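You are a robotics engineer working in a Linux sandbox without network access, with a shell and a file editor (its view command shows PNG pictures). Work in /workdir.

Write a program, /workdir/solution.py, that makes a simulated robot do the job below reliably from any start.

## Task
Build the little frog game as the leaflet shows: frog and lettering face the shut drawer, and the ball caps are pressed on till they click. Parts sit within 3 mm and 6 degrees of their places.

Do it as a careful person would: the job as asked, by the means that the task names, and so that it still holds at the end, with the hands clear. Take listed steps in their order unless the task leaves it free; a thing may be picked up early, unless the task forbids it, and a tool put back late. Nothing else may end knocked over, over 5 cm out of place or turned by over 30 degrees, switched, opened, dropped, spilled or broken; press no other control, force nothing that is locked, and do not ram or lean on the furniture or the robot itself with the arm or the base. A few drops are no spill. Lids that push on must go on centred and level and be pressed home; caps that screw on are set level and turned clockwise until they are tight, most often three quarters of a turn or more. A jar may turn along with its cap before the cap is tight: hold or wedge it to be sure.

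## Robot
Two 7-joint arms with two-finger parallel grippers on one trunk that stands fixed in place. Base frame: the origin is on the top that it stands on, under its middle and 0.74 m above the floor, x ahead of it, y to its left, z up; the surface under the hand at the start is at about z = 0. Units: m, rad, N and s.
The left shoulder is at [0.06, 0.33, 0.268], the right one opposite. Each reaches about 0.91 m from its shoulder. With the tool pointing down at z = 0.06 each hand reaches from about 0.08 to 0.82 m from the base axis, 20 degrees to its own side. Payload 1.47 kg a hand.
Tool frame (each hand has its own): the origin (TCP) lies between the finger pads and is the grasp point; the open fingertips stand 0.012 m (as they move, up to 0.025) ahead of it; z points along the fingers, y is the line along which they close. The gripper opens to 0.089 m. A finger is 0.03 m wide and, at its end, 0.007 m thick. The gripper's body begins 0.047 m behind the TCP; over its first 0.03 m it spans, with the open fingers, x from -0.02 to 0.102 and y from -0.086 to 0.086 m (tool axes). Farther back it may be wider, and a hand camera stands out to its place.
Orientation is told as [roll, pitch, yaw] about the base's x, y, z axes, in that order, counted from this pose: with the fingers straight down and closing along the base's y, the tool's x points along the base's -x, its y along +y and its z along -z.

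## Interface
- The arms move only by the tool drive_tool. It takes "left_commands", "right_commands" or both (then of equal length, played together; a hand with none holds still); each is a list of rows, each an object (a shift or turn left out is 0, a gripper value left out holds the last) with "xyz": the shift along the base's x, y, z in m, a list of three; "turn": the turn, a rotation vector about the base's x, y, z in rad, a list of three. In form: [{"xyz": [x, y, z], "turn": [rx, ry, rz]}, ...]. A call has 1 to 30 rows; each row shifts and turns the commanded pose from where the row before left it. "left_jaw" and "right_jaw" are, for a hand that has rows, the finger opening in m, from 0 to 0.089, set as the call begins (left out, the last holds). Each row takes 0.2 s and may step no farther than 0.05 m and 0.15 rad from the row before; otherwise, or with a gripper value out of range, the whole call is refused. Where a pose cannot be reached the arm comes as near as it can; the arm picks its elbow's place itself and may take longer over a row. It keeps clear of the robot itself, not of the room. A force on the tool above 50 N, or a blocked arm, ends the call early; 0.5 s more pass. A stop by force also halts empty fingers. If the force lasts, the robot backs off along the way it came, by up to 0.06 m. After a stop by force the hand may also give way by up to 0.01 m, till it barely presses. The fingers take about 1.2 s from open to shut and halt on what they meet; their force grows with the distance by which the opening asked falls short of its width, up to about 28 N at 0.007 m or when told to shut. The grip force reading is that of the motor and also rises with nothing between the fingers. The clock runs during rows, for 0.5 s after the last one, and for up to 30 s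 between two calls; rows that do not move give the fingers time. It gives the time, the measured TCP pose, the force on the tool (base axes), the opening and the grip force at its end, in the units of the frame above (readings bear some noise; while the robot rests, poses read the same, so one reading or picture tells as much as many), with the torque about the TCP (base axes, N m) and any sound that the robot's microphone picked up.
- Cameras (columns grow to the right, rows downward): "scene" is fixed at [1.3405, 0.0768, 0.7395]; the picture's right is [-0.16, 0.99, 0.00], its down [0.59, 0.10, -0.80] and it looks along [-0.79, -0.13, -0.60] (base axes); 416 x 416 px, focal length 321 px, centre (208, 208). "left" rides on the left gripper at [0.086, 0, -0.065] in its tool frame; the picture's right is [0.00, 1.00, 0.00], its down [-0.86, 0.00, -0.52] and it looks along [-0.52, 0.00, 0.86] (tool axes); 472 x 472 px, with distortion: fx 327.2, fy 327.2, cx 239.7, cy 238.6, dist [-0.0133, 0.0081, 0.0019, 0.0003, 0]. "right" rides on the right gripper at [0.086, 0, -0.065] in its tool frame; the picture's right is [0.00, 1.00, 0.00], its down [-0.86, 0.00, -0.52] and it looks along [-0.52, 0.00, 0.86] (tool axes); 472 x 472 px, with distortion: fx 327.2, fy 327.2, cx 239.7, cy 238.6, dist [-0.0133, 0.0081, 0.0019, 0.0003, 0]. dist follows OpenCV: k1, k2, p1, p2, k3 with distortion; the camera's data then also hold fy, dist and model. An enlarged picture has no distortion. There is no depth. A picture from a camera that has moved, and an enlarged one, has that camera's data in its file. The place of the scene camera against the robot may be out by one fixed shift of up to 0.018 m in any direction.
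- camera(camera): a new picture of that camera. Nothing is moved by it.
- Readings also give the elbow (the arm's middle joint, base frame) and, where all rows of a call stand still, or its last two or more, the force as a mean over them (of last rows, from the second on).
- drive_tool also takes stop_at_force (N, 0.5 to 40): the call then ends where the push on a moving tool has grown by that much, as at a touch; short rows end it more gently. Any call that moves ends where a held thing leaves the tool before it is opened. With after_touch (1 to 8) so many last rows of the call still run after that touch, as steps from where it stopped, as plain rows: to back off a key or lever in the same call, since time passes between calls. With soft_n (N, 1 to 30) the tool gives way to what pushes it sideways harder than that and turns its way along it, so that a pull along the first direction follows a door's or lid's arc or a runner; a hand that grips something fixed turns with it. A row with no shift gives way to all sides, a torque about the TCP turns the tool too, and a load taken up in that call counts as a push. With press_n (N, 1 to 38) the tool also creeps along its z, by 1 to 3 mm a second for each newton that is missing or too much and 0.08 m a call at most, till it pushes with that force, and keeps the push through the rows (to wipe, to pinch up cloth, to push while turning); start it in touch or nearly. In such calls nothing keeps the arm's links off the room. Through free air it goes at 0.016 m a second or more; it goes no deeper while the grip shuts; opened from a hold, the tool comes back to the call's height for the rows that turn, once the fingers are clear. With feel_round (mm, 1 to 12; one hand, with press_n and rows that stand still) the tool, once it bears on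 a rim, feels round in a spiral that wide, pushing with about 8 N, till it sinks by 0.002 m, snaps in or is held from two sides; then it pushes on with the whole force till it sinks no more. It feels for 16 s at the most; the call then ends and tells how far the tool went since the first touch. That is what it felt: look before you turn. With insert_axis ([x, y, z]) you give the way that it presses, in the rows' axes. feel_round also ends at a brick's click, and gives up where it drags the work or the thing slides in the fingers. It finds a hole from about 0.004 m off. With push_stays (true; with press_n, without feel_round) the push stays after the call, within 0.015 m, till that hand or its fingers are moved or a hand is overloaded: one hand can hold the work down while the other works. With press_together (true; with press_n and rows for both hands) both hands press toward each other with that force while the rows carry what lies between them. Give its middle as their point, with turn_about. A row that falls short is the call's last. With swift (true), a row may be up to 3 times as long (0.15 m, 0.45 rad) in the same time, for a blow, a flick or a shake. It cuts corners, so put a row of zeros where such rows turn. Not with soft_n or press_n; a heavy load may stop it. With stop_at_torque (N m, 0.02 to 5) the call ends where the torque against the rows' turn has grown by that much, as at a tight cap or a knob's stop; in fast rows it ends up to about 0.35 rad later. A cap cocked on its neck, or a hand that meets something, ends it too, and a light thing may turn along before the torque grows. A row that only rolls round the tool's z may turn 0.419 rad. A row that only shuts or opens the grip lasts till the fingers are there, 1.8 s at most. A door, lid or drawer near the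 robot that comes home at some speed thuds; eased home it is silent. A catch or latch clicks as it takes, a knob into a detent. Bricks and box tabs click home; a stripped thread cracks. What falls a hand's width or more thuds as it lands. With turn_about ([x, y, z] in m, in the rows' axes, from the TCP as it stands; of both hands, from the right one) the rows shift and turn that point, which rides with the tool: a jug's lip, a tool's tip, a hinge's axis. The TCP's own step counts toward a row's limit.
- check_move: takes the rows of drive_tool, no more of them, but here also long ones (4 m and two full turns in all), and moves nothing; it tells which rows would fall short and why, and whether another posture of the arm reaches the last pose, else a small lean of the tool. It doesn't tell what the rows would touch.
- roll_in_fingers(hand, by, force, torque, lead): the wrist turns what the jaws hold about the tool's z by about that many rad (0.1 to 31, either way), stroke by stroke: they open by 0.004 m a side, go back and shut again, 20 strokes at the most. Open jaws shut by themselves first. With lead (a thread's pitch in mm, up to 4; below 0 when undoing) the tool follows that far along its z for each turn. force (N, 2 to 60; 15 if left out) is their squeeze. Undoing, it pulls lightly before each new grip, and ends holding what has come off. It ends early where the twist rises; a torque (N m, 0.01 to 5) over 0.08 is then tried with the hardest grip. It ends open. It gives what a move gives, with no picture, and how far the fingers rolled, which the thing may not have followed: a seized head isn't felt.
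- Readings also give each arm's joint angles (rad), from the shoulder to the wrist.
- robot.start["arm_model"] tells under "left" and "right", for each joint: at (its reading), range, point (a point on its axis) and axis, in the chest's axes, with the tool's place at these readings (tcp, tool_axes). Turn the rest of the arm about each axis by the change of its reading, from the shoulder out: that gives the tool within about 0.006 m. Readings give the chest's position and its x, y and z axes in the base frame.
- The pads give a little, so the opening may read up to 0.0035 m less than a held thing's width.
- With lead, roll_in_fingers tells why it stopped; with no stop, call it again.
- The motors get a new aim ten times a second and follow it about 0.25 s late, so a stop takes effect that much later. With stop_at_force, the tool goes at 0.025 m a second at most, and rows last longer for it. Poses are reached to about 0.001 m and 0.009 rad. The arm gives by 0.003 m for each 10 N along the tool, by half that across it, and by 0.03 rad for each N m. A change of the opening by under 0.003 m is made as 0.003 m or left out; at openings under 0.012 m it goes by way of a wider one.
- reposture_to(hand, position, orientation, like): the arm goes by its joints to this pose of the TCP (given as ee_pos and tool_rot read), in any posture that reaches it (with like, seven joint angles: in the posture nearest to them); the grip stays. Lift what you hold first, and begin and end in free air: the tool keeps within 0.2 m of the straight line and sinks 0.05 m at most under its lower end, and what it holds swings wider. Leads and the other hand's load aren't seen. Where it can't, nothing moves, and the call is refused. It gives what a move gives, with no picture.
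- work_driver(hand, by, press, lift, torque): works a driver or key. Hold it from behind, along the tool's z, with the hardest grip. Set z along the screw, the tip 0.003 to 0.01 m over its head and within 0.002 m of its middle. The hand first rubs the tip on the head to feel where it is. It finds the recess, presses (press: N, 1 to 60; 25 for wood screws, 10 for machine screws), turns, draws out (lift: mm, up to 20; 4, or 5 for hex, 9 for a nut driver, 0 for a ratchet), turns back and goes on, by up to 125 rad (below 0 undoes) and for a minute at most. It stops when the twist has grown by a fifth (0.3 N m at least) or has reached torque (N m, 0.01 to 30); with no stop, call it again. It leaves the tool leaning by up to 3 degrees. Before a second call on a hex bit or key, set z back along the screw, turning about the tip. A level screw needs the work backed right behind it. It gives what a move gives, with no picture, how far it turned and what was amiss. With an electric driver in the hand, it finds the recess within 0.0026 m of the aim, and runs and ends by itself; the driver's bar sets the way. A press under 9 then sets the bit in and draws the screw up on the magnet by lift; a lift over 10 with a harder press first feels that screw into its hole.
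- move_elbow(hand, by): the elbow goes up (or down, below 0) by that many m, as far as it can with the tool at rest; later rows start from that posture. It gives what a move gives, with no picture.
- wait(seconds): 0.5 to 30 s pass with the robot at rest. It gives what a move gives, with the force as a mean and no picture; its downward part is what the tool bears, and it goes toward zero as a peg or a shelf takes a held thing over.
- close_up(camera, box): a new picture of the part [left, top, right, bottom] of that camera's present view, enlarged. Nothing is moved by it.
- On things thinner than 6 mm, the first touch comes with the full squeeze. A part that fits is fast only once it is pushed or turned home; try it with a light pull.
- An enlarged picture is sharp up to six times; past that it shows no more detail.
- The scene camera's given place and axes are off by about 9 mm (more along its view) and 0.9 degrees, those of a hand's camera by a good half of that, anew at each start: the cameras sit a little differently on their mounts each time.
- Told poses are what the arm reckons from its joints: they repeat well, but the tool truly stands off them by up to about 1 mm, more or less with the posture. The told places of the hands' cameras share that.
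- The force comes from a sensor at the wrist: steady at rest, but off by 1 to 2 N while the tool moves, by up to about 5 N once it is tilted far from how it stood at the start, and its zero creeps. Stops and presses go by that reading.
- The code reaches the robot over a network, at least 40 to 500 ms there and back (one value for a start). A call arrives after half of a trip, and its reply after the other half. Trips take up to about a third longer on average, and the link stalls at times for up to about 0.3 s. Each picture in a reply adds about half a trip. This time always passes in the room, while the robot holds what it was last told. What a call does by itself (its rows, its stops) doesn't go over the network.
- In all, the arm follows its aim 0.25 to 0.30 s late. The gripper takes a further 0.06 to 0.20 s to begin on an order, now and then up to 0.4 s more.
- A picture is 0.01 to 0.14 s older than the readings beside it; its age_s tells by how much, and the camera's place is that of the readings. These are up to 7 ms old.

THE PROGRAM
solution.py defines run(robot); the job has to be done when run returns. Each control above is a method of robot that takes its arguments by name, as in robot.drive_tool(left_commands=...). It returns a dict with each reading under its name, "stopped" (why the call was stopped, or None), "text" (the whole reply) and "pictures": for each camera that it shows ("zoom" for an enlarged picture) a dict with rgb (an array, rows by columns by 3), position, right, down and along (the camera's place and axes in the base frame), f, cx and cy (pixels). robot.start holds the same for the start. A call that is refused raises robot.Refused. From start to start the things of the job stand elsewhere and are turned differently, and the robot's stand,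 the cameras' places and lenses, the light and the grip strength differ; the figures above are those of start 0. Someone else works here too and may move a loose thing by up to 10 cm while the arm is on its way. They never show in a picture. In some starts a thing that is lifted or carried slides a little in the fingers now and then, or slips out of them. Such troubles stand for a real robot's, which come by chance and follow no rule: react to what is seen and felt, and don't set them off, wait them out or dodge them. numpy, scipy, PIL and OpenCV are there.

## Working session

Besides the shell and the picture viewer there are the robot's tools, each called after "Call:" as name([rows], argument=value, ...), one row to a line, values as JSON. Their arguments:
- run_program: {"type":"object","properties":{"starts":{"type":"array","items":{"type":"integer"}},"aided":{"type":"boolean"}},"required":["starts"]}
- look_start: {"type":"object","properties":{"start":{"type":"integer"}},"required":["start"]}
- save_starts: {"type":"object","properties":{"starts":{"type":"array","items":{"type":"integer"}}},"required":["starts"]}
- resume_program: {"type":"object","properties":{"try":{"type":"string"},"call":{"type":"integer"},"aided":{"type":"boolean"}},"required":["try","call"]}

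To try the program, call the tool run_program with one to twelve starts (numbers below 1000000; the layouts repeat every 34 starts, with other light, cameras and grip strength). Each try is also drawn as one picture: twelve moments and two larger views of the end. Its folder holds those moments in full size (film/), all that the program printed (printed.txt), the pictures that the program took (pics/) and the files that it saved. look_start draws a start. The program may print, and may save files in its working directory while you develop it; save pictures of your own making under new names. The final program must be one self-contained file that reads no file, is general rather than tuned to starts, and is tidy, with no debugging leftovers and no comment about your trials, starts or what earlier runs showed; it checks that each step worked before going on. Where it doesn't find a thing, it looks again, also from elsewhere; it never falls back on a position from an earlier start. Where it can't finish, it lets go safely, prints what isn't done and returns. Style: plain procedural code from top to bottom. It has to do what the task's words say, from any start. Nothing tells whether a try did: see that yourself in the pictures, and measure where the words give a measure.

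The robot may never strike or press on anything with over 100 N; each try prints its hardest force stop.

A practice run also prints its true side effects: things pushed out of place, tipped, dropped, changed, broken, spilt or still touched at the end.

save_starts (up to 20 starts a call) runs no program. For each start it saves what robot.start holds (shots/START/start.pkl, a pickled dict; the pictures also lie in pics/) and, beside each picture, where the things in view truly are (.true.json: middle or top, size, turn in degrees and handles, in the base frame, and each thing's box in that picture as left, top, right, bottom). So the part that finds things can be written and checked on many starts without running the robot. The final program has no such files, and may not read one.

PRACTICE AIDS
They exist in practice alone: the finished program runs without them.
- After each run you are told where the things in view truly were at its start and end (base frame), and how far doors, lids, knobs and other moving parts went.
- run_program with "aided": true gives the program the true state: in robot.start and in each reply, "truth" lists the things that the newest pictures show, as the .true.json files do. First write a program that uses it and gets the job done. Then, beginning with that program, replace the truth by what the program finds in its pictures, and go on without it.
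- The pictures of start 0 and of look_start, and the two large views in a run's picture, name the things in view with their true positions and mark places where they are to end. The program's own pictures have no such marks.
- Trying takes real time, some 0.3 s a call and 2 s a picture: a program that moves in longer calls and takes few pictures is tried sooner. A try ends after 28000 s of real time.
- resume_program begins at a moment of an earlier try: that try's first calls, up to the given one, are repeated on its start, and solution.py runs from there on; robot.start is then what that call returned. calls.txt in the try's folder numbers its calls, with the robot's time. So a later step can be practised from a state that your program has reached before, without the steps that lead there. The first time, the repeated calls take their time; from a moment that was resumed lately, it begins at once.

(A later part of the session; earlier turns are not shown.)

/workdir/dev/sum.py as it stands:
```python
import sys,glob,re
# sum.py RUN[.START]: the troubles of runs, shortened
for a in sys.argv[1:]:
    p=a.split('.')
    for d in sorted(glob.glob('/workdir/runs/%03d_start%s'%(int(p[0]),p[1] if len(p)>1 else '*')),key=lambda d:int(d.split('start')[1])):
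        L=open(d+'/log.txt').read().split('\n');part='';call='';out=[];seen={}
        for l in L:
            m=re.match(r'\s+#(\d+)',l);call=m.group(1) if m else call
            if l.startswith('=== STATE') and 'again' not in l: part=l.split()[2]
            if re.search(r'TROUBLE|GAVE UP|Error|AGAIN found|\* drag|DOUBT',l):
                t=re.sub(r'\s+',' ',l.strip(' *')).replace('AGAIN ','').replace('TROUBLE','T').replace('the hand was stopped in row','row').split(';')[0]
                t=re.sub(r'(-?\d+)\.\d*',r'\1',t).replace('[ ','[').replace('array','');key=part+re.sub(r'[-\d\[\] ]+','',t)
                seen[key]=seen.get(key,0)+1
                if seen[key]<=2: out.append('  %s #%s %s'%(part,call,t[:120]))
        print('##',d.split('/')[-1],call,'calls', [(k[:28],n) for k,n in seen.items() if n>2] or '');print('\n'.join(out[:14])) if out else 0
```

Call:
run_program(starts=[400,401,402,403,404,405,406,407,408,409,410,411])

```text
start 400: the program ran to its end; ended at 854 s after 343 calls; force stops 0; side effects: none; picture: runs/043_start400/film.png
truly, at the start (base frame, m): game case middle [0.45, -0.069, 0.089], turned 116.0 degrees; back board middle [0.138, 0.074, 0.07], turned 135.0 degrees; side board middle [0.173, 0.11, 0.053], turned 135.0 degrees; side board middle [0.209, 0.145, 0.053], turned 135.0 degrees; frog middle [0.659, -0.482, 0.033], turned 148.0 degrees; mill post middle [0.368, 0.163, 0.03], turned 135.0 degrees; bridge middle [0.283, 0.247, 0.033], turned -135.0 degrees; mill post middle [0.332, 0.198, 0.03], turned 135.0 degrees; bridge middle [0.23, 0.301, 0.033], turned -135.0 degrees; mill wheel middle [0.477, -0.332, 0.015], turned -74.0 degrees; score drawer middle [0.696, -0.236, 0.019], turned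 138.0 degrees; ball cap middle [0.836, -0.316, 0.013], turned 8.0 degrees; ball cap middle [0.346, -0.264, 0.013], turned -71.0 degrees; leaflet middle [0.415, -0.527, 0.133], turned 136.0 degrees
truly, at the end (base frame, m): game case middle [0.403, -0.119, 0.089], turned 140.0 degrees; back board middle [0.34, -0.195, 0.124], turned 140.0 degrees; side board middle [0.486, -0.189, 0.107], turned -130.0 degrees; side board middle [0.32, -0.048, 0.107], turned -131.0 degrees; frog middle [0.404, -0.118, 0.091], turned 140.0 degrees; mill post middle [0.464, -0.087, 0.072], turned 140.0 degrees; bridge middle [0.454, -0.164, 0.075], turned 140.0 degrees; mill post middle [0.425, -0.053, 0.072], turned 140.0 degrees; bridge middle [0.35, -0.076, 0.075], turned 140.0 degrees; mill wheel middle [0.444, -0.07, 0.088], turned -40.0 degrees; score drawer middle [0.421, -0.097, 0.027], turned 140.0 degrees; ball cap middle [0.254, -0.124, 0.186], turned 156.0 degrees; ball cap middle [0.422, -0.266, 0.186], turned -85.0 degrees

start 401: the program ran to its end; ended at 960 s after 411 calls; force stops 0; side effects: none; picture: runs/043_start401/film.png
truly, at the start (base frame, m): game case middle [0.478, -0.027, 0.089], turned 42.0 degrees; back board middle [0.138, 0.074, 0.07], turned 135.0 degrees; side board middle [0.173, 0.11, 0.053], turned 135.0 degrees; side board middle [0.209, 0.145, 0.053], turned 135.0 degrees; frog middle [0.346, -0.283, 0.033], turned -70.0 degrees; mill post middle [0.368, 0.163, 0.03], turned 135.0 degrees; bridge middle [0.283, 0.247, 0.033], turned -135.0 degrees; mill post middle [0.332, 0.198, 0.03], turned 135.0 degrees; bridge middle [0.23, 0.301, 0.033], turned -135.0 degrees; mill wheel middle [0.641, -0.516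, 0.015], turned -174.0 degrees; score drawer middle [0.723, -0.223, 0.019], turned 137.0 degrees; ball cap middle [0.663, -0.402, 0.013], turned 129.0 degrees; ball cap middle [0.487, -0.379, 0.013], turned 84.0 degrees; leaflet middle [0.354, -0.521, 0.133], turned 133.0 degrees
truly, at the end (base frame, m): game case middle [0.478, -0.027, 0.089], turned 42.0 degrees; back board middle [0.413, 0.046, 0.124], turned 42.0 degrees; side board middle [0.397, -0.1, 0.107], turned 132.0 degrees; side board middle [0.56, 0.045, 0.107], turned 132.0 degrees; frog middle [0.479, -0.028, 0.091], turned 42.0 degrees; mill post middle [0.502, -0.093, 0.072], turned 42.0 degrees; bridge middle [0.426, -0.071, 0.075], turned -138.0 degrees; mill post middle [0.54, -0.057, 0.072], turned 42.0 degrees; bridge middle [0.528, 0.02, 0.075], turned -138.0 degrees; mill wheel middle [0.521, -0.075, 0.088], turned -138.0 degrees; score drawer middle [0.497, -0.049, 0.027], turned 42.0 degrees; ball cap middle [0.329, -0.027, 0.186], turned 179.0 degrees; ball cap middle [0.493, 0.12, 0.186], turned 146.0 degrees

start 402: the program ran to its end; ended at 736 s after 282 calls; force stops 0; side effects: none; picture: runs/043_start402/film.png
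truly, at the start (base frame, m): game case middle [0.47, -0.102, 0.089], turned 72.0 degrees; back board middle [0.138, 0.004, 0.07], turned 135.0 degrees; side board middle [0.173, 0.039, 0.053], turned 135.0 degrees; side board middle [0.209, 0.074, 0.053], turned 135.0 degrees; frog middle [0.362, -0.303, 0.033], turned -124.0 degrees; mill post middle [0.368, 0.092, 0.03], turned 135.0 degrees; bridge middle [0.283, 0.177, 0.033], turned -135.0 degrees; mill post middle [0.332, 0.127, 0.03], turned 135.0 degrees; bridge middle [0.23, 0.23, 0.033], turned -135.0 degrees; mill wheel middle [0.648, -0.546, 0.015], turned -135.0 degrees; score drawer middle [0.716, -0.273, 0.019], turned 44.0 degrees; ball cap middle [0.572, -0.522, 0.013], turned 77.0 degrees; ball cap middle [0.756, -0.46, 0.013], turned 139.0 degrees; leaflet middle [0.378, -0.581, 0.133], turned 135.0 degrees
truly, at the end (base frame, m): game case middle [0.47, -0.102, 0.089], turned 72.0 degrees; back board middle [0.376, -0.071, 0.124], turned 72.0 degrees; side board middle [0.437, -0.205, 0.107], turned 162.0 degrees; side board middle [0.503, 0.002, 0.107], turned 162.0 degrees; frog middle [0.472, -0.102, 0.091], turned 72.0 degrees; mill post middle [0.523, -0.147, 0.072], turned 72.0 degrees; bridge middle [0.447, -0.166, 0.075], turned 72.0 degrees; mill post middle [0.54, -0.097, 0.072], turned -108.0 degrees; bridge middle [0.49, -0.037, 0.075], turned 72.0 degrees; mill wheel middle [0.531, -0.122, 0.088], turned -108.0 degrees; score drawer middle [0.498, -0.11, 0.027], turned 72.0 degrees; ball cap middle [0.341, -0.176, 0.186], turned -108.0 degrees; ball cap middle [0.409, 0.033, 0.186], turned 128.0 degrees

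start 403: the program ran to its end; ended at 762 s after 286 calls; force stops 0; side effects: none; picture: runs/043_start403/film.png
truly, at the start (base frame, m): game case middle [0.509, -0.073, 0.089], turned 118.0 degrees; back board middle [0.173, 0.039, 0.07], turned 135.0 degrees; side board middle [0.209, 0.074, 0.053], turned 135.0 degrees; side board middle [0.244, 0.11, 0.053], turned 135.0 degrees; frog middle [0.471, -0.307, 0.033], turned 8.0 degrees; mill post middle [0.403, 0.127, 0.03], turned 135.0 degrees; bridge middle [0.318, 0.212, 0.033], turned -135.0 degrees; mill post middle [0.368, 0.163, 0.03], turned 135.0 degrees; bridge middle [0.265, 0.265, 0.033], turned -135.0 degrees; mill wheel middle [0.614, -0.448, 0.015], turned -10.0 degrees; score drawer middle [0.711, -0.289, 0.019], turned -54.0 degrees; ball cap middle [0.723, -0.509, 0.013], turned 96.0 degrees; ball cap middle [0.525, -0.357, 0.013], turned 65.0 degrees
truly, at the end (base frame, m): game case middle [0.471, -0.091, 0.089], turned 83.0 degrees; back board middle [0.373, -0.078, 0.124], turned 83.0 degrees; side board middle [0.457, -0.198, 0.107], turned 173.0 degrees; side board middle [0.485, 0.017, 0.107], turned 173.0 degrees; frog middle [0.473, -0.091, 0.091], turned 82.0 degrees; mill post middle [0.532, -0.125, 0.072], turned -97.0 degrees; bridge middle [0.46, -0.158, 0.075], turned 82.0 degrees; mill post middle [0.538, -0.073, 0.072], turned -97.0 degrees; bridge middle [0.478, -0.023, 0.075], turned -97.0 degrees; mill wheel middle [0.534, -0.099, 0.088], turned 82.0 degrees; score drawer middle [0.499, -0.095, 0.027], turned 83.0 degrees; ball cap middle [0.357, -0.187, 0.186], turned -112.0 degrees; ball cap middle [0.386, 0.031, 0.186], turned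 128.0 degrees

start 404: the program ran to its end; ended at 756 s after 297 calls; force stops 0; side effects: none; picture: runs/043_start404/film.png
truly, at the start (base frame, m): game case middle [0.445, -0.088, 0.089], turned -150.0 degrees; back board middle [0.103, 0.039, 0.07], turned 135.0 degrees; side board middle [0.138, 0.074, 0.053], turned 135.0 degrees; side board middle [0.173, 0.11, 0.053], turned 135.0 degrees; frog middle [0.423, -0.347, 0.033], turned 135.0 degrees; mill post middle [0.332, 0.127, 0.03], turned 135.0 degrees; bridge middle [0.247, 0.212, 0.033], turned -135.0 degrees; mill post middle [0.297, 0.163, 0.03], turned 135.0 degrees; bridge middle [0.194, 0.265, 0.033], turned -135.0 degrees; mill wheel middle [0.519, -0.406, 0.015], turned 35.0 degrees; score drawer middle [0.669, -0.294, 0.019], turned 131.0 degrees; ball cap middle [0.652, -0.535, 0.013], turned -145.0 degrees; ball cap middle [0.572, -0.527, 0.013], turned -156.0 degrees; leaflet middle [0.391, -0.574, 0.133], turned 131.0 degrees
truly, at the end (base frame, m): game case middle [0.427, -0.118, 0.089], turned 154.0 degrees; back board middle [0.384, -0.208, 0.124], turned 154.0 degrees; side board middle [0.525, -0.166, 0.107], turned -116.0 degrees; side board middle [0.33, -0.07, 0.107], turned -116.0 degrees; frog middle [0.428, -0.117, 0.091], turned 154.0 degrees; mill post middle [0.479, -0.072, 0.072], turned -26.0 degrees; bridge middle [0.487, -0.15, 0.075], turned -26.0 degrees; mill post middle [0.432, -0.049, 0.072], turned -26.0 degrees; bridge middle [0.365, -0.09, 0.075], turned -26.0 degrees; mill wheel middle [0.456, -0.061, 0.088], turned 154.0 degrees; score drawer middle [0.439, -0.092, 0.027], turned 154.0 degrees; ball cap middle [0.284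, -0.16, 0.186], turned 124.0 degrees; ball cap middle [0.482, -0.256, 0.186], turned -71.0 degrees

start 405: the program ran to its end; ended at 874 s after 382 calls; force stops 0; side effects: none; picture: runs/043_start405/film.png
truly, at the start (base frame, m): game case middle [0.417, -0.086, 0.089], turned 149.0 degrees; back board middle [0.138, 0.074, 0.07], turned 135.0 degrees; side board middle [0.173, 0.11, 0.053], turned 135.0 degrees; side board middle [0.209, 0.145, 0.053], turned 135.0 degrees; frog middle [0.484, -0.398, 0.033], turned -22.0 degrees; mill post middle [0.368, 0.163, 0.03], turned 135.0 degrees; bridge middle [0.283, 0.247, 0.033], turned -135.0 degrees; mill post middle [0.332, 0.198, 0.03], turned 135.0 degrees; bridge middle [0.23, 0.301, 0.033], turned -135.0 degrees; mill wheel middle [0.676, -0.481, 0.015], turned -121.0 degrees; score drawer middle [0.745, -0.288, 0.019], turned -138.0 degrees; ball cap middle [0.63, -0.387, 0.013], turned -177.0 degrees; ball cap middle [0.587, -0.183, 0.013], turned -76.0 degrees; leaflet middle [0.378, -0.549, 0.133], turned 135.0 degrees
truly, at the end (base frame, m): game case middle [0.416, -0.085, 0.089], turned 149.0 degrees; back board middle [0.367, -0.171, 0.124], turned 150.0 degrees; side board middle [0.511, -0.141, 0.107], turned -121.0 degrees; side board middle [0.323, -0.03, 0.107], turned -120.0 degrees; frog middle [0.416, -0.085, 0.091], turned 149.0 degrees; mill post middle [0.472, -0.044, 0.072], turned -30.0 degrees; bridge middle [0.474, -0.121, 0.075], turned 149.0 degrees; mill post middle [0.427, -0.017, 0.072], turned -31.0 degrees; bridge middle [0.357, -0.052, 0.075], turned -30.0 degrees; mill wheel middle [0.45, -0.03, 0.088], turned -30.0 degrees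; score drawer middle [0.43, -0.06, 0.027], turned 149.0 degrees; ball cap middle [0.46, -0.227, 0.186], turned -76.0 degrees; ball cap middle [0.271, -0.116, 0.186], turned -179.0 degrees

start 406: the program ran to its end; ended at 960 s after 379 calls; force stops 0; side effects: none; picture: runs/043_start406/film.png
truly, at the start (base frame, m): game case middle [0.465, -0.05, 0.089], turned -48.0 degrees; back board middle [0.138, 0.074, 0.07], turned 135.0 degrees; side board middle [0.173, 0.11, 0.053], turned 135.0 degrees; side board middle [0.209, 0.145, 0.053], turned 135.0 degrees; frog middle [0.357, -0.185, 0.033], turned 135.0 degrees; mill post middle [0.368, 0.163, 0.03], turned 135.0 degrees; bridge middle [0.283, 0.247, 0.033], turned -135.0 degrees; mill post middle [0.332, 0.198, 0.03], turned 135.0 degrees; bridge middle [0.23, 0.301, 0.033], turned -135.0 degrees; mill wheel middle [0.581, -0.211, 0.015], turned -19.0 degrees; score drawer middle [0.796, -0.308, 0.019], turned -46.0 degrees; ball cap middle [0.4, -0.294, 0.013], turned 120.0 degrees; ball cap middle [0.495, -0.314, 0.013], turned -27.0 degrees; leaflet middle [0.412, -0.527, 0.133], turned 138.0 degrees
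truly, at the end (base frame, m): game case middle [0.527, -0.056, 0.089], turned -65.0 degrees; back board middle [0.617, -0.013, 0.124], turned -65.0 degrees; side board middle [0.481, 0.042, 0.107], turned 25.0 degrees; side board middle [0.574, -0.155, 0.107], turned 25.0 degrees; frog middle [0.526, -0.056, 0.091], turned -64.0 degrees; mill post middle [0.458, -0.059, 0.072], turned 116.0 degrees; bridge middle [0.5, 0.007, 0.075], turned -65.0 degrees; mill post middle [0.48, -0.106, 0.072], turned 116.0 degrees; bridge middle [0.558, -0.116, 0.075], turned -65.0 degrees; mill wheel middle [0.469, -0.083, 0.088], turned -65.0 degrees; score drawer middle [0.502, -0.069, 0.027], turned -65.0 degrees; ball cap middle [0.571, 0.086, 0.186], turned 145.0 degrees; ball cap middle [0.664, -0.113, 0.186], turned -80.0 degrees

start 407: the program ran to its end; ended at 1331 s after 438 calls; force stops 0; side effects: none; picture: runs/043_start407/film.png
truly, at the start (base frame, m): game case middle [0.419, -0.063, 0.089], turned -131.0 degrees; back board middle [0.138, 0.074, 0.07], turned 135.0 degrees; side board middle [0.173, 0.11, 0.053], turned 135.0 degrees; side board middle [0.209, 0.145, 0.053], turned 135.0 degrees; frog middle [0.487, -0.249, 0.033], turned 158.0 degrees; mill post middle [0.368, 0.163, 0.03], turned 135.0 degrees; bridge middle [0.283, 0.247, 0.033], turned -135.0 degrees; mill post middle [0.332, 0.198, 0.03], turned 135.0 degrees; bridge middle [0.23, 0.301, 0.033], turned -135.0 degrees; mill wheel middle [0.342, -0.248, 0.015], turned -66.0 degrees; score drawer middle [0.725, -0.224, 0.019], turned 137.0 degrees; ball cap middle [0.657, -0.425, 0.013], turned -51.0 degrees; ball cap middle [0.625, -0.368, 0.013],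 turned 65.0 degrees; leaflet middle [0.453, -0.531, 0.133], turned 133.0 degrees
truly, at the end (base frame, m): game case middle [0.406, -0.116, 0.089], turned 146.0 degrees; back board middle [0.351, -0.198, 0.124], turned 146.0 degrees; side board middle [0.497, -0.177, 0.107], turned -124.0 degrees; side board middle [0.316, -0.056, 0.107], turned -124.0 degrees; frog middle [0.407, -0.115, 0.091], turned 146.0 degrees; mill post middle [0.463, -0.077, 0.072], turned 146.0 degrees; bridge middle [0.461, -0.155, 0.075], turned 146.0 degrees; mill post middle [0.42, -0.048, 0.072], turned 146.0 degrees; bridge middle [0.348, -0.079, 0.075], turned -34.0 degrees; mill wheel middle [0.442, -0.063, 0.088], turned -34.0 degrees; score drawer middle [0.421, -0.092, 0.027], turned 146.0 degrees; ball cap middle [0.259, -0.138, 0.186], turned 116.0 degrees; ball cap middle [0.441, -0.261, 0.186], turned -79.0 degrees

start 408: the program ran to its end; ended at 692 s after 291 calls; force stops 0; side effects: none; picture: runs/043_start408/film.png
truly, at the start (base frame, m): game case middle [0.416, -0.094, 0.089], turned 38.0 degrees; back board middle [0.138, 0.074, 0.07], turned 135.0 degrees; side board middle [0.173, 0.11, 0.053], turned 135.0 degrees; side board middle [0.209, 0.145, 0.053], turned 135.0 degrees; frog middle [0.601, -0.443, 0.033], turned 111.0 degrees; mill post middle [0.368, 0.163, 0.03], turned 135.0 degrees; bridge middle [0.283, 0.247, 0.033], turned -135.0 degrees; mill post middle [0.332, 0.198, 0.03], turned 135.0 degrees; bridge middle [0.23, 0.301, 0.033], turned -135.0 degrees; mill wheel middle [0.632, -0.012, 0.015], turned -143.0 degrees; score drawer middle [0.693, -0.201, 0.019], turned -140.0 degrees; ball cap middle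 [0.454, -0.32, 0.013], turned 39.0 degrees; ball cap middle [0.808, -0.357, 0.013], turned -92.0 degrees; leaflet middle [0.452, -0.537, 0.133], turned 141.0 degrees
truly, at the end (base frame, m): game case middle [0.416, -0.094, 0.089], turned 38.0 degrees; back board middle [0.355, -0.016, 0.124], turned 38.0 degrees; side board middle [0.33, -0.161, 0.107], turned 128.0 degrees; side board middle [0.502, -0.027, 0.107], turned 128.0 degrees; frog middle [0.416, -0.095, 0.091], turned 38.0 degrees; mill post middle [0.436, -0.161, 0.072], turned 38.0 degrees; bridge middle [0.361, -0.135, 0.075], turned -142.0 degrees; mill post middle [0.476, -0.128, 0.072], turned -142.0 degrees; bridge middle [0.469, -0.05, 0.075], turned -142.0 degrees; mill wheel middle [0.456, -0.144, 0.088], turned -140.0 degrees; score drawer middle [0.433, -0.117, 0.027], turned 38.0 degrees; ball cap middle [0.268, -0.083, 0.186], turned 124.0 degrees; ball cap middle [0.441, 0.052, 0.186], turned 139.0 degrees

start 409: the program ran to its end; ended at 837 s after 335 calls; force stops 0; side effects: none; picture: runs/043_start409/film.png
truly, at the start (base frame, m): game case middle [0.444, -0.063, 0.089], turned 51.0 degrees; back board middle [0.138, 0.074, 0.07], turned 135.0 degrees; side board middle [0.173, 0.11, 0.053], turned 135.0 degrees; side board middle [0.209, 0.145, 0.053], turned 135.0 degrees; frog middle [0.23, -0.122, 0.033], turned 142.0 degrees; mill post middle [0.368, 0.163, 0.03], turned 135.0 degrees; bridge middle [0.283, 0.247, 0.033], turned -135.0 degrees; mill post middle [0.332, 0.198, 0.03], turned 135.0 degrees; bridge middle [0.23, 0.301, 0.033], turned -135.0 degrees; mill wheel middle [0.416, -0.309, 0.015], turned 78.0 degrees; score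 drawer middle [0.768, -0.271, 0.019], turned 37.0 degrees; ball cap middle [0.618, -0.364, 0.013], turned 1.0 degrees; ball cap middle [0.513, -0.225, 0.013], turned 21.0 degrees; leaflet middle [0.37, -0.519, 0.133], turned 140.0 degrees
truly, at the end (base frame, m): game case middle [0.443, -0.063, 0.089], turned 51.0 degrees; back board middle [0.367, -0.001, 0.124], turned 51.0 degrees; side board middle [0.375, -0.148, 0.107], turned 141.0 degrees; side board middle [0.511, 0.022, 0.107], turned 141.0 degrees; frog middle [0.444, -0.063, 0.091], turned 52.0 degrees; mill post middle [0.477, -0.123, 0.072], turned 51.0 degrees; bridge middle [0.399, -0.114, 0.075], turned -129.0 degrees; mill post middle [0.51, -0.083, 0.072], turned 51.0 degrees; bridge middle [0.485, -0.009, 0.075], turned 52.0 degrees; mill wheel middle [0.494, -0.103, 0.088], turned 51.0 degrees; score drawer middle [0.466, -0.081, 0.027], turned 51.0 degrees; ball cap middle [0.435, 0.085, 0.186], turned 131.0 degrees; ball cap middle [0.296, -0.086, 0.186], turned 110.0 degrees

start 410: the program ran to its end; ended at 816 s after 344 calls; force stops 0; side effects: none; picture: runs/043_start410/film.png
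truly, at the start (base frame, m): game case middle [0.388, -0.096, 0.089], turned 50.0 degrees; back board middle [0.138, 0.074, 0.07], turned 135.0 degrees; side board middle [0.173, 0.11, 0.053], turned 135.0 degrees; side board middle [0.209, 0.145, 0.053], turned 135.0 degrees; frog middle [0.569, -0.401, 0.033], turned 25.0 degrees; mill post middle [0.368, 0.163, 0.03], turned 135.0 degrees; bridge middle [0.283, 0.247, 0.033], turned -135.0 degrees; mill post middle [0.332, 0.198, 0.03], turned 135.0 degrees; bridge middle [0.23, 0.301, 0.033], turned -135.0 degrees; mill wheel middle [0.613, 0.016, 0.015], turned 116.0 degrees; score drawer middle [0.689, -0.212, 0.019], turned 122.0 degrees; ball cap middle [0.733, -0.41, 0.013], turned 25.0 degrees; ball cap middle [0.49, -0.259, 0.013], turned 148.0 degrees; leaflet middle [0.373, -0.52, 0.133], turned 129.0 degrees
truly, at the end (base frame, m): game case middle [0.388, -0.096, 0.089], turned 50.0 degrees; back board middle [0.312, -0.032, 0.124], turned 50.0 degrees; side board middle [0.318, -0.18, 0.107], turned 140.0 degrees; side board middle [0.458, -0.012, 0.107], turned 140.0 degrees; frog middle [0.389, -0.097, 0.091], turned 50.0 degrees; mill post middle [0.42, -0.157, 0.072], turned -130.0 degrees; bridge middle [0.343, -0.146, 0.075], turned 50.0 degrees; mill post middle [0.454, -0.116, 0.072], turned 50.0 degrees; bridge middle [0.431, -0.042, 0.075], turned -130.0 degrees; mill wheel middle [0.437, -0.137, 0.088], turned -130.0 degrees; score drawer middle [0.41, -0.113, 0.027], turned 50.0 degrees; ball cap middle [0.382, 0.053, 0.186], turned -39.0 degrees; ball cap middle [0.241, -0.116, 0.186], turned -163.0 degrees

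start 411: the program ran to its end; ended at 965 s after 355 calls; force stops 0; side effects: none; picture: runs/043_start411/film.png
truly, at the start (base frame, m): game case middle [0.493, 0.005, 0.089], turned 130.0 degrees; back board middle [0.138, 0.074, 0.07], turned 135.0 degrees; side board middle [0.173, 0.11, 0.053], turned 135.0 degrees; side board middle [0.209, 0.145, 0.053], turned 135.0 degrees; frog middle [0.307, -0.091, 0.033], turned -71.0 degrees; mill post middle [0.368, 0.163, 0.03], turned 135.0 degrees; bridge middle [0.283, 0.247, 0.033], turned -135.0 degrees; mill post middle [0.332, 0.198, 0.03], turned 135.0 degrees; bridge middle [0.23, 0.301, 0.033], turned -135.0 degrees; mill wheel middle [0.604, -0.194, 0.015], turned 32.0 degrees; score drawer middle [0.784, -0.293, 0.019], turned 60.0 degrees; ball cap middle [0.397, -0.187, 0.013], turned -111.0 degrees; ball cap middle [0.664, -0.473, 0.013], turned 129.0 degrees; leaflet middle [0.431, -0.464, 0.133], turned 138.0 degrees
truly, at the end (base frame, m): game case middle [0.484, -0.005, 0.089], turned 54.0 degrees; back board middle [0.405, 0.054, 0.124], turned 53.0 degrees; side board middle [0.42, -0.093, 0.107], turned 144.0 degrees; side board middle [0.549, 0.083, 0.107], turned 144.0 degrees; frog middle [0.485, -0.005, 0.091], turned 54.0 degrees; mill post middle [0.52, -0.064, 0.072], turned -126.0 degrees; bridge middle [0.442, -0.058, 0.075], turned -127.0 degrees; mill post middle [0.551, -0.021, 0.072], turned 53.0 degrees; bridge middle [0.522, 0.051, 0.075], turned 54.0 degrees; mill wheel middle [0.536, -0.042, 0.088], turned -126.0 degrees; score drawer middle [0.508, -0.021, 0.027], turned 54.0 degrees; ball cap middle [0.468, 0.143, 0.186], turned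 158.0 degrees; ball cap middle [0.338, -0.034, 0.186], turned -172.0 degrees
```

```bash
cd /workdir; cp -r src backup/src_v3; ls runs/043_start400 | grep -v '^v_\|^s_'; cat runs/043_start400/printed.txt; python dev/sum.py 43 | cut -c1-220 | head -90
```

```text
calls.txt
film
film.png
log.txt
pics
printed.txt
solution.py
## 043_start400 343 calls 
  back #205 DOUBT back
## 043_start401 411 calls 
  frog #62 T row 9 (right hand): the held thing left the tool
  frog #74 found frog [477 -223 23 107 43 -94 ] moved [71 -10]
  side1 #290 T the side 1 would not go in
## 043_start402 282 calls 
## 043_start403 286 calls 
## 043_start404 297 calls 
  drawer #38 found case [538 -86 0 0 0 -150] moved [92 0]
## 043_start405 382 calls 
  back #245 T the back would not go in
## 043_start406 379 calls 
  drawer #39 found frog [356 -243 -1 0 -0 136] moved [2 -54]
  frog #105 T row 5 (right hand): the held thing left the tool
  frog #119 found frog [539 -377 23 61 -81 52] moved [-56 -106]
  frog #149 found frog [644 -365 -2 -0 -0 84] moved [-2 -1]
  back #271 T row 4 (right hand): the held thing left the tool
  back #282 found back [136 74 4 -3 -8 134] moved [-1 1]
## 043_start407 438 calls 
  drawer #39 found frog [508 -296 -0 0 0 152] moved [22 -45]
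  frog #137 T row 7 (right hand): the held thing left the tool
  frog #149 found frog [434 -307 24 14 95 -10] moved [-70 -22]
  post2 #240 T row 5 (right hand): the held thing left the tool
  post2 #253 found post 2 [354 121 25 110 -34 -11] moved [-29 10]
## 043_start408 291 calls 
## 043_start409 335 calls 
## 043_start410 344 calls 
  drawer #70 T row 10 (right hand): the held thing left the tool
  drawer #75 found drawer [720 -165 -0 0 0 145] moved [25 4]
## 043_start411 355 calls 
```

View /workdir/runs/043_start407/film.png

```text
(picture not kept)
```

```bash
cd /workdir; cat dev/lg.sh; dev/lg.sh 43.405 180 275 'view' | cut -c1-190 | head -150
```

```text
#!/bin/bash
# lg.sh RUN.START from to : log lines between two calls, shortened
d=$(ls -d /workdir/runs/$(printf %03d ${1%.*})_start${1#*.})
awk -v a=$2 -v b=$3 '{ if (match($0,/^ +#[0-9]+/)) { n=substr($1,2)+0 } if (n>=a && n<=b) print }' $d/log.txt | grep -v "^ *#[0-9]* [0-9]*s drive 1  \[" | sed "s/'stop_at_force'/sf/; s/'right_jaw'/jaw/; s/ (right hand)//; s/the force on the tool changed.*/FORCE/; s/; the commanded.*//; s/  */ /g; s/\[ /[/g" | grep -v "${4:-ZZZZ}" | cut -c1-170
 #180 458s move_ 0 {'hand': 'right', 'by': 0.3} [416. -87. 333.2] F [0. -0.2 -0.5] w 5.9 j [0.6 2.2] 
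 #181 460s drive 2 {sf: 10} [416.1 -84.7 288.1] F [0. 0.1 -0.3] w 5.9 j [0.6 2.2] 
 * hold 2 0.8 [-1. -0. -0.6 -0. -0.3 0. ]
 * hold wide 0.94 [-0.9 -0.3 -1.6 0.7 -0.5 0.3]
 #184 470s drive 30 [378.5 -151.6 333.6] F [0. 0.2 -0.3] w 5.9 j [0.1 -1.2] 
 #185 472s drive 8 [367.7 -169.7 332.8] F [-0.1 0.2 -0.6] w 5.9 j [-0.1 -2.1] 
 #186 474s drive 1 {sf: 10} [367.4 -171.4 297.6] F [-0.3 0. -0.4] w 5.9 j [-0.1 -2.1] 
 * refit case right 0.9 113 [0.1 -0.1 0. -0. -0. -0. ]
 * refit case scene 0.94 103 [-0.1 0. 0. 0. -0. 0. ]
 * hold 2 0.87 [0.4 -0.1 -0.1 0.5 -0.1 0.2]
 #189 478s drive 30 {sf: 5} [367.1 -170.8 280.6] F [-0.4 0. -0.6] w 5.9 j [-0.1 -2.1] stopped in row 10: FORCE
 * follow [-0.1 0.6 105.3 0.4 0.2 -0.1]
 #191 480s drive 2 {sf: 20} [367. -171.3 296.9] F [-0.1 0.1 -0.7] w 5.9 j [-0.1 -2.1] 
 * refit case right 0.89 113 [-0.1 -0. 0.1 -0. -0. 0. ]
 * refit case scene 0.94 103 [-0.1 0. 0. 0. -0. -0. ]
 * hold 2 0.92 [0.2 -0.1 0. 0.6 0. 0.2]
 #194 483s drive 30 {sf: 5} [368.7 -171.5 284.5] F [-0.6 0.3 0.4] w 5.9 j [-0.1 -2.1] stopped in row 9: FORCE
 * follow [-0.1 -0.3 109.2 0.1 0.2 0.3]
 #196 485s drive 1 {sf: 20} [367.6 -172.2 297.4] F [-0.2 0.5 -0.4] w 5.9 j [-0.1 -2.1] 
 * refit case right 0.87 114 [-0. 0.4 -0.1 0. -0. 0. ]
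 * refit case scene 0.93 102 [-0.1 -0.4 -0. 0. -0. 0. ]
 * hold 2 0.94 [0.6 -0.4 0.6 0.7 -0.1 0.4]
 #199 488s drive 30 {sf: 5} [366.6 -170.6 284.3] F [-0.2 0.1 0.1] w 5.9 j [-0.1 -2.1] stopped in row 9: FORCE
 * follow [-0.4 -0.6 108.4 -0.2 0.3 0. ]
 #201 490s drive 1 {sf: 20} [368.1 -171.6 297.6] F [-0.1 0.1 -0.4] w 5.9 j [-0.1 -2.1] 
 * refit case right 0.87 114 [-0. -0.4 -0. -0. -0. -0. ]
 * refit case scene 0.94 103 [-0. 0. 0. 0. -0. 0.]
 * hold 2 0.94 [-0.2 -0.3 -0.1 0.7 -0.2 0.3]
 #204 493s drive 30 {sf: 5} [368.9 -170.4 285.4] F [-0.5 -0.1 1.1] w 5.9 j [-0.1 -2.1] stopped in row 8: FORCE
 * follow [-0.2 0. 109.6 -0.1 -0. -0.4]
 #206 495s drive 1 {sf: 20} [367.8 -171.5 298. ] F [0. 0.1 -0.2] w 5.9 j [-0.1 -2.1] 
 * refit case right 0.87 112 [0.3 0.1 -0. -0. -0. 0. ]
 * refit case scene 0.94 103 [-0.3 -0. -0. 0. -0. 0. ]
 * hold 2 0.88 [0.2 -0.2 -0.2 0.5 -0. 0.2]
 #209 498s drive 30 {sf: 5} [367.3 -172.3 282.1] F [-1.2 0.5 0.4] w 5.9 j [-0.1 -2.1] stopped in row 10: FORCE
 * follow [0. -0.7 106.5 -0.1 0. 0.1]
 #211 500s drive 2 {sf: 20} [368.5 -171.7 297.9] F [0. 0.1 -0.4] w 5.9 j [-0.1 -2.1] 
 #212 507s drive 30 [407.1 -103.2 334.5] F [-0.2 0.3 -0.7] w 5.9 j [0.4 1.3] 
 #213 509s drive 8 [416.4 -86. 334.7] F [-0.1 -0.2 -0.7] w 5.9 j [0.5 2.2] 
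 #214 510s move_ 0 {'hand': 'right', 'by': 0.3} [416.3 -85.9 334.7] F [-0.2 -0.1 -0.8] w 5.9 j [0.5 2.2] 
 #215 513s drive 2 {sf: 10} [416.3 -84.7 288.4] F [-0.1 0.2 -0.5] w 5.9 j [0.6 2.2] 
 * hold 2 0.82 [-1.1 -0. -0.6 -0. -0.2 0. ]
 * hold wide 0.94 [-1.3 -0.3 -1.6 0.7 -0.2 0.3]
 #218 523s drive 30 [379. -151.8 333.8] F [0. 0.2 -0.5] w 5.9 j [0.1 -1.2] 
 #219 525s drive 8 [368.2 -170.3 333.7] F [0. 0.2 -0.6] w 5.9 j [-0.1 -2.1] 
 #220 527s drive 1 {sf: 10} [366.7 -170.7 296.8] F [0.1 0.2 -0.5] w 5.9 j [-0.1 -2.1] 
 * refit case right 0.88 110 [-0.1 -0.3 0. -0. -0. 0. ]
 * refit case scene 0.94 103 [-0.2 0.2 0. 0. -0. -0. ]
 * hold 2 0.9 [0.5 -0. -0.1 0.5 -0.1 0.2]
 #223 530s drive 30 {sf: 5} [367.5 -171.4 281.4] F [-1.1 -0.2 0.1] w 5.9 j [-0.1 -2.1] stopped in row 10: FORCE
 * follow [-0.5 0.1 106.4 -0. 0.2 -0.2]
 #225 532s drive 2 {sf: 20} [367.6 -171.2 298. ] F [-0.2 0.2 -0.8] w 5.9 j [-0.1 -2.1] 
 * refit case right 0.88 111 [0.1 0. 0. -0. -0. -0. ]
 * refit case scene 0.94 103 [-0.3 0.2 0. 0. -0. -0. ]
 * hold 2 0.89 [0.1 -0.1 0.2 0.5 -0. 0.2]
 #228 535s drive 30 {sf: 5} [370.3 -170.9 285.2] F [0.1 -0.1 -0.5] w 5.9 j [-0.1 -2.1] stopped in row 8: FORCE
 * follow [-0.2 0.2 110.1 0. -0.1 -0.2]
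 #230 537s drive 1 {sf: 20} [367.4 -170.9 296.6] F [0.1 0.2 -0.7] w 5.9 j [-0.1 -2.1] 
 * refit case right 0.88 112 [-0.5 -0. 0.1 -0. -0. -0. ]
 * refit case scene 0.94 103 [0.1 0.3 0. 0. -0. 0. ]
 * hold 2 0.94 [1. -0.4 1.1 0.7 -0. 0.4]
 #233 540s drive 30 {sf: 5} [366.2 -172.5 280.7] F [-0.7 0. 0.1] w 5.9 j [-0.1 -2.1] stopped in row 9: FORCE
 * follow [-0.4 0.7 104.5 0.2 0.2 -0.5]
 #235 543s drive 2 {sf: 20} [369.3 -171.7 298.4] F [0.1 0.1 -0.5] w 5.9 j [-0.1 -2.1] 
 * refit case right 0.87 114 [0.2 0.1 0. -0. -0. 0. ]
 * refit case scene 0.94 103 [-0. 0.2 0. 0. -0. -0. ]
 * hold 2 0.87 [-0. -0.3 -0.3 0.5 -0.2 0.3]
 #238 545s drive 30 {sf: 5} [368.3 -174.4 288. ] F [0.1 0.2 -0.5] w 5.9 j [-0.1 -2.1] stopped in row 7: FORCE
 * follow [1.1 0.1 112.1 -0.4 -0.2 0.2]
 #240 547s drive 1 {sf: 20} [368. -172.4 298.3] F [-0.1 0. -0.7] w 5.9 j [-0.1 -2.1] 
 * refit case right 0.89 109 [0. 0.3 0. -0. -0. 0. ]
 * refit case scene 0.93 102 [-0.1 -0.2 0. 0. -0. -0. ]
 * hold 2 0.89 [-0.1 -0.3 -0.1 0.5 -0.1 0.3]
 #243 550s drive 30 {sf: 5} [368.8 -168.6 285.2] F [0.4 -0.1 0.7] w 5.9 j [-0.1 -2.1] stopped in row 9: FORCE
 * follow [-0.5 -1.6 109.4 -0.3 0.1 0.2]
 #245 552s drive 1 {sf: 20} [368. -172.1 297.5] F [-0.2 0.1 -0.5] w 5.9 j [-0.1 -2.1] 
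 * TROUBLE the back would not go in
 #246 553s drive 2 {jaw: 0.0} [368. -172. 297.4] F [-0.2 0.1 -0.5] w 5.9 j [-0.1 -2.1] 
 #248 561s drive 30 [407.3 -102.9 335.3] F [0.1 0.2 -0.5] w 5.9 j [0.4 1.3] 
 #249 563s drive 8 [416.6 -86.4 334.3] F [-0.2 -0.1 -0.9] w 5.9 j [0.5 2.2] 
 #250 566s drive 2 {sf: 10} [416.2 -84.7 289.5] F [-0.1 0.1 -0.5] w 5.9 j [0.5 2.2] 
 * hold 2 0.8 [-1.3 -0. -0.7 -0. -0. 0. ]
 * hold wide 0.93 [-1.3 -0.3 -1.6 0.7 -0.1 0.3]
 #253 572s drive 10 [136.1 75.6 336.2] F [-0.2 0.2 -0.6] w 5.9 j [0.8 2. ] 
 #254 573s move_ 0 {'hand': 'right', 'by': 0.3} [136.4 75.5 336.1] F [-0.3 0.2 -0.6] w 5.9 j [0.7 2. ] 
 #255 581s drive 5 {sf: 10} [136.7 75.6 151.5] F [-0.2 0.2 -0.6] w 5.9 j [0.8 2.1] 
 * refit board rack right 0.97 177 [-0.2 0.1 0.1 -0. 0. 0. ]
 * refit board rack scene 0.95 169 [0.8 0.4 0. 0. 0. -0. ]
 * hold 2 0.82 [0.4 -0.1 -0. -0.1 -0.5 0. ]
 #258 585s drive 15 {sf: 5} [136.9 76.9 121.2] F [-0.2 -0.1 0.7] w 5.9 j [0.8 2.2] stopped in row 15: FORCE
 * follow [-0.3 0.5 -0.1 -0.2 0.1 0. ]
 #259 587s drive 2 {jaw: 0.014} [137. 75.6 121. ] F [-0.2 0.3 0.2] w 13.9 j [0.8 2.2] 
 #261 590s drive 4 {sf: 15} [136. 76.9 175.3] F [-0.1 0.1 0.1] w 13.9 j [0.8 2.1] 
 * grasp back -0.0 [0. 0. 116.7 -180. -0. 0. ] 20 None
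 #262 593s drive 1 {jaw: 0.02} [137.8 74.7 191.7] F [-0.2 0.2 0.2] w 20.1 j [0.7 2. ] 
 #263 594s move_ 0 {'hand': 'right', 'by': 0.3} [137.7 74.7 191.6] F [-0.2 0.2 0.2] w 20.1 j [0.7 2. ] 
 * refit board rack right 0.95 214 [-0.2 0.1 -0.1 0.1 0. 0.1]
 * confirm back 0.82 [-0.1 0.4 0. 0.1 0. -0. ]
 #265 597s drive 3 {sf: 5} [137.9 74.5 120.6] F [-0.2 0.2 0.3] w 20.1 j [0.8 2.1] 
 #266 599s drive 2 {jaw: 0.0} [138. 74.6 120.7] F [0. 0.5 0.2] w 5.9 j [0.8 2.1] 
 #268 602s drive 1 {sf: 15} [137.9 74.2 145.6] F [-0.1 0.1 -0.9] w 5.9 j [0.8 2.1] 
 #269 608s drive 30 [331.4 -87.5 332.1] F [-0.2 0.1 -0.6] w 5.9 j [-0. -0.9] 
 #270 611s drive 10 [366.2 -170.3 332.1] F [-0.1 0.1 -0.7] w 5.9 j [-0.3 -2. ] 
 #271 612s move_ 0 {'hand': 'right', 'by': 0.3} [366.2 -170.1 332. ] F [0. 0.2 -0.8] w 5.9 j [-0.3 -2. ] 
 #272 614s drive 1 {sf: 10} [365.8 -170.7 296.4] F [-0.2 0.3 -0.7] w 5.9 j [-0.3 -2. ] 
 #273 615s move_ 0 {'hand': 'right', 'by': 0.3} [365.8 -170.5 296.9] F [-0.1 0.4 -0.7] w 5.9 j [-0.3 -2. ] 
 * refit case right 0.87 113 [-0. -0.1 -0. -0. -0. -0. ]
 * refit case scene 0.94 103 [-0.1 0. -0. 0. -0. 0. ]
 * hold 2 0.87 [0.5 -0.1 -0.1 0.5 -0.2 0.2]
```

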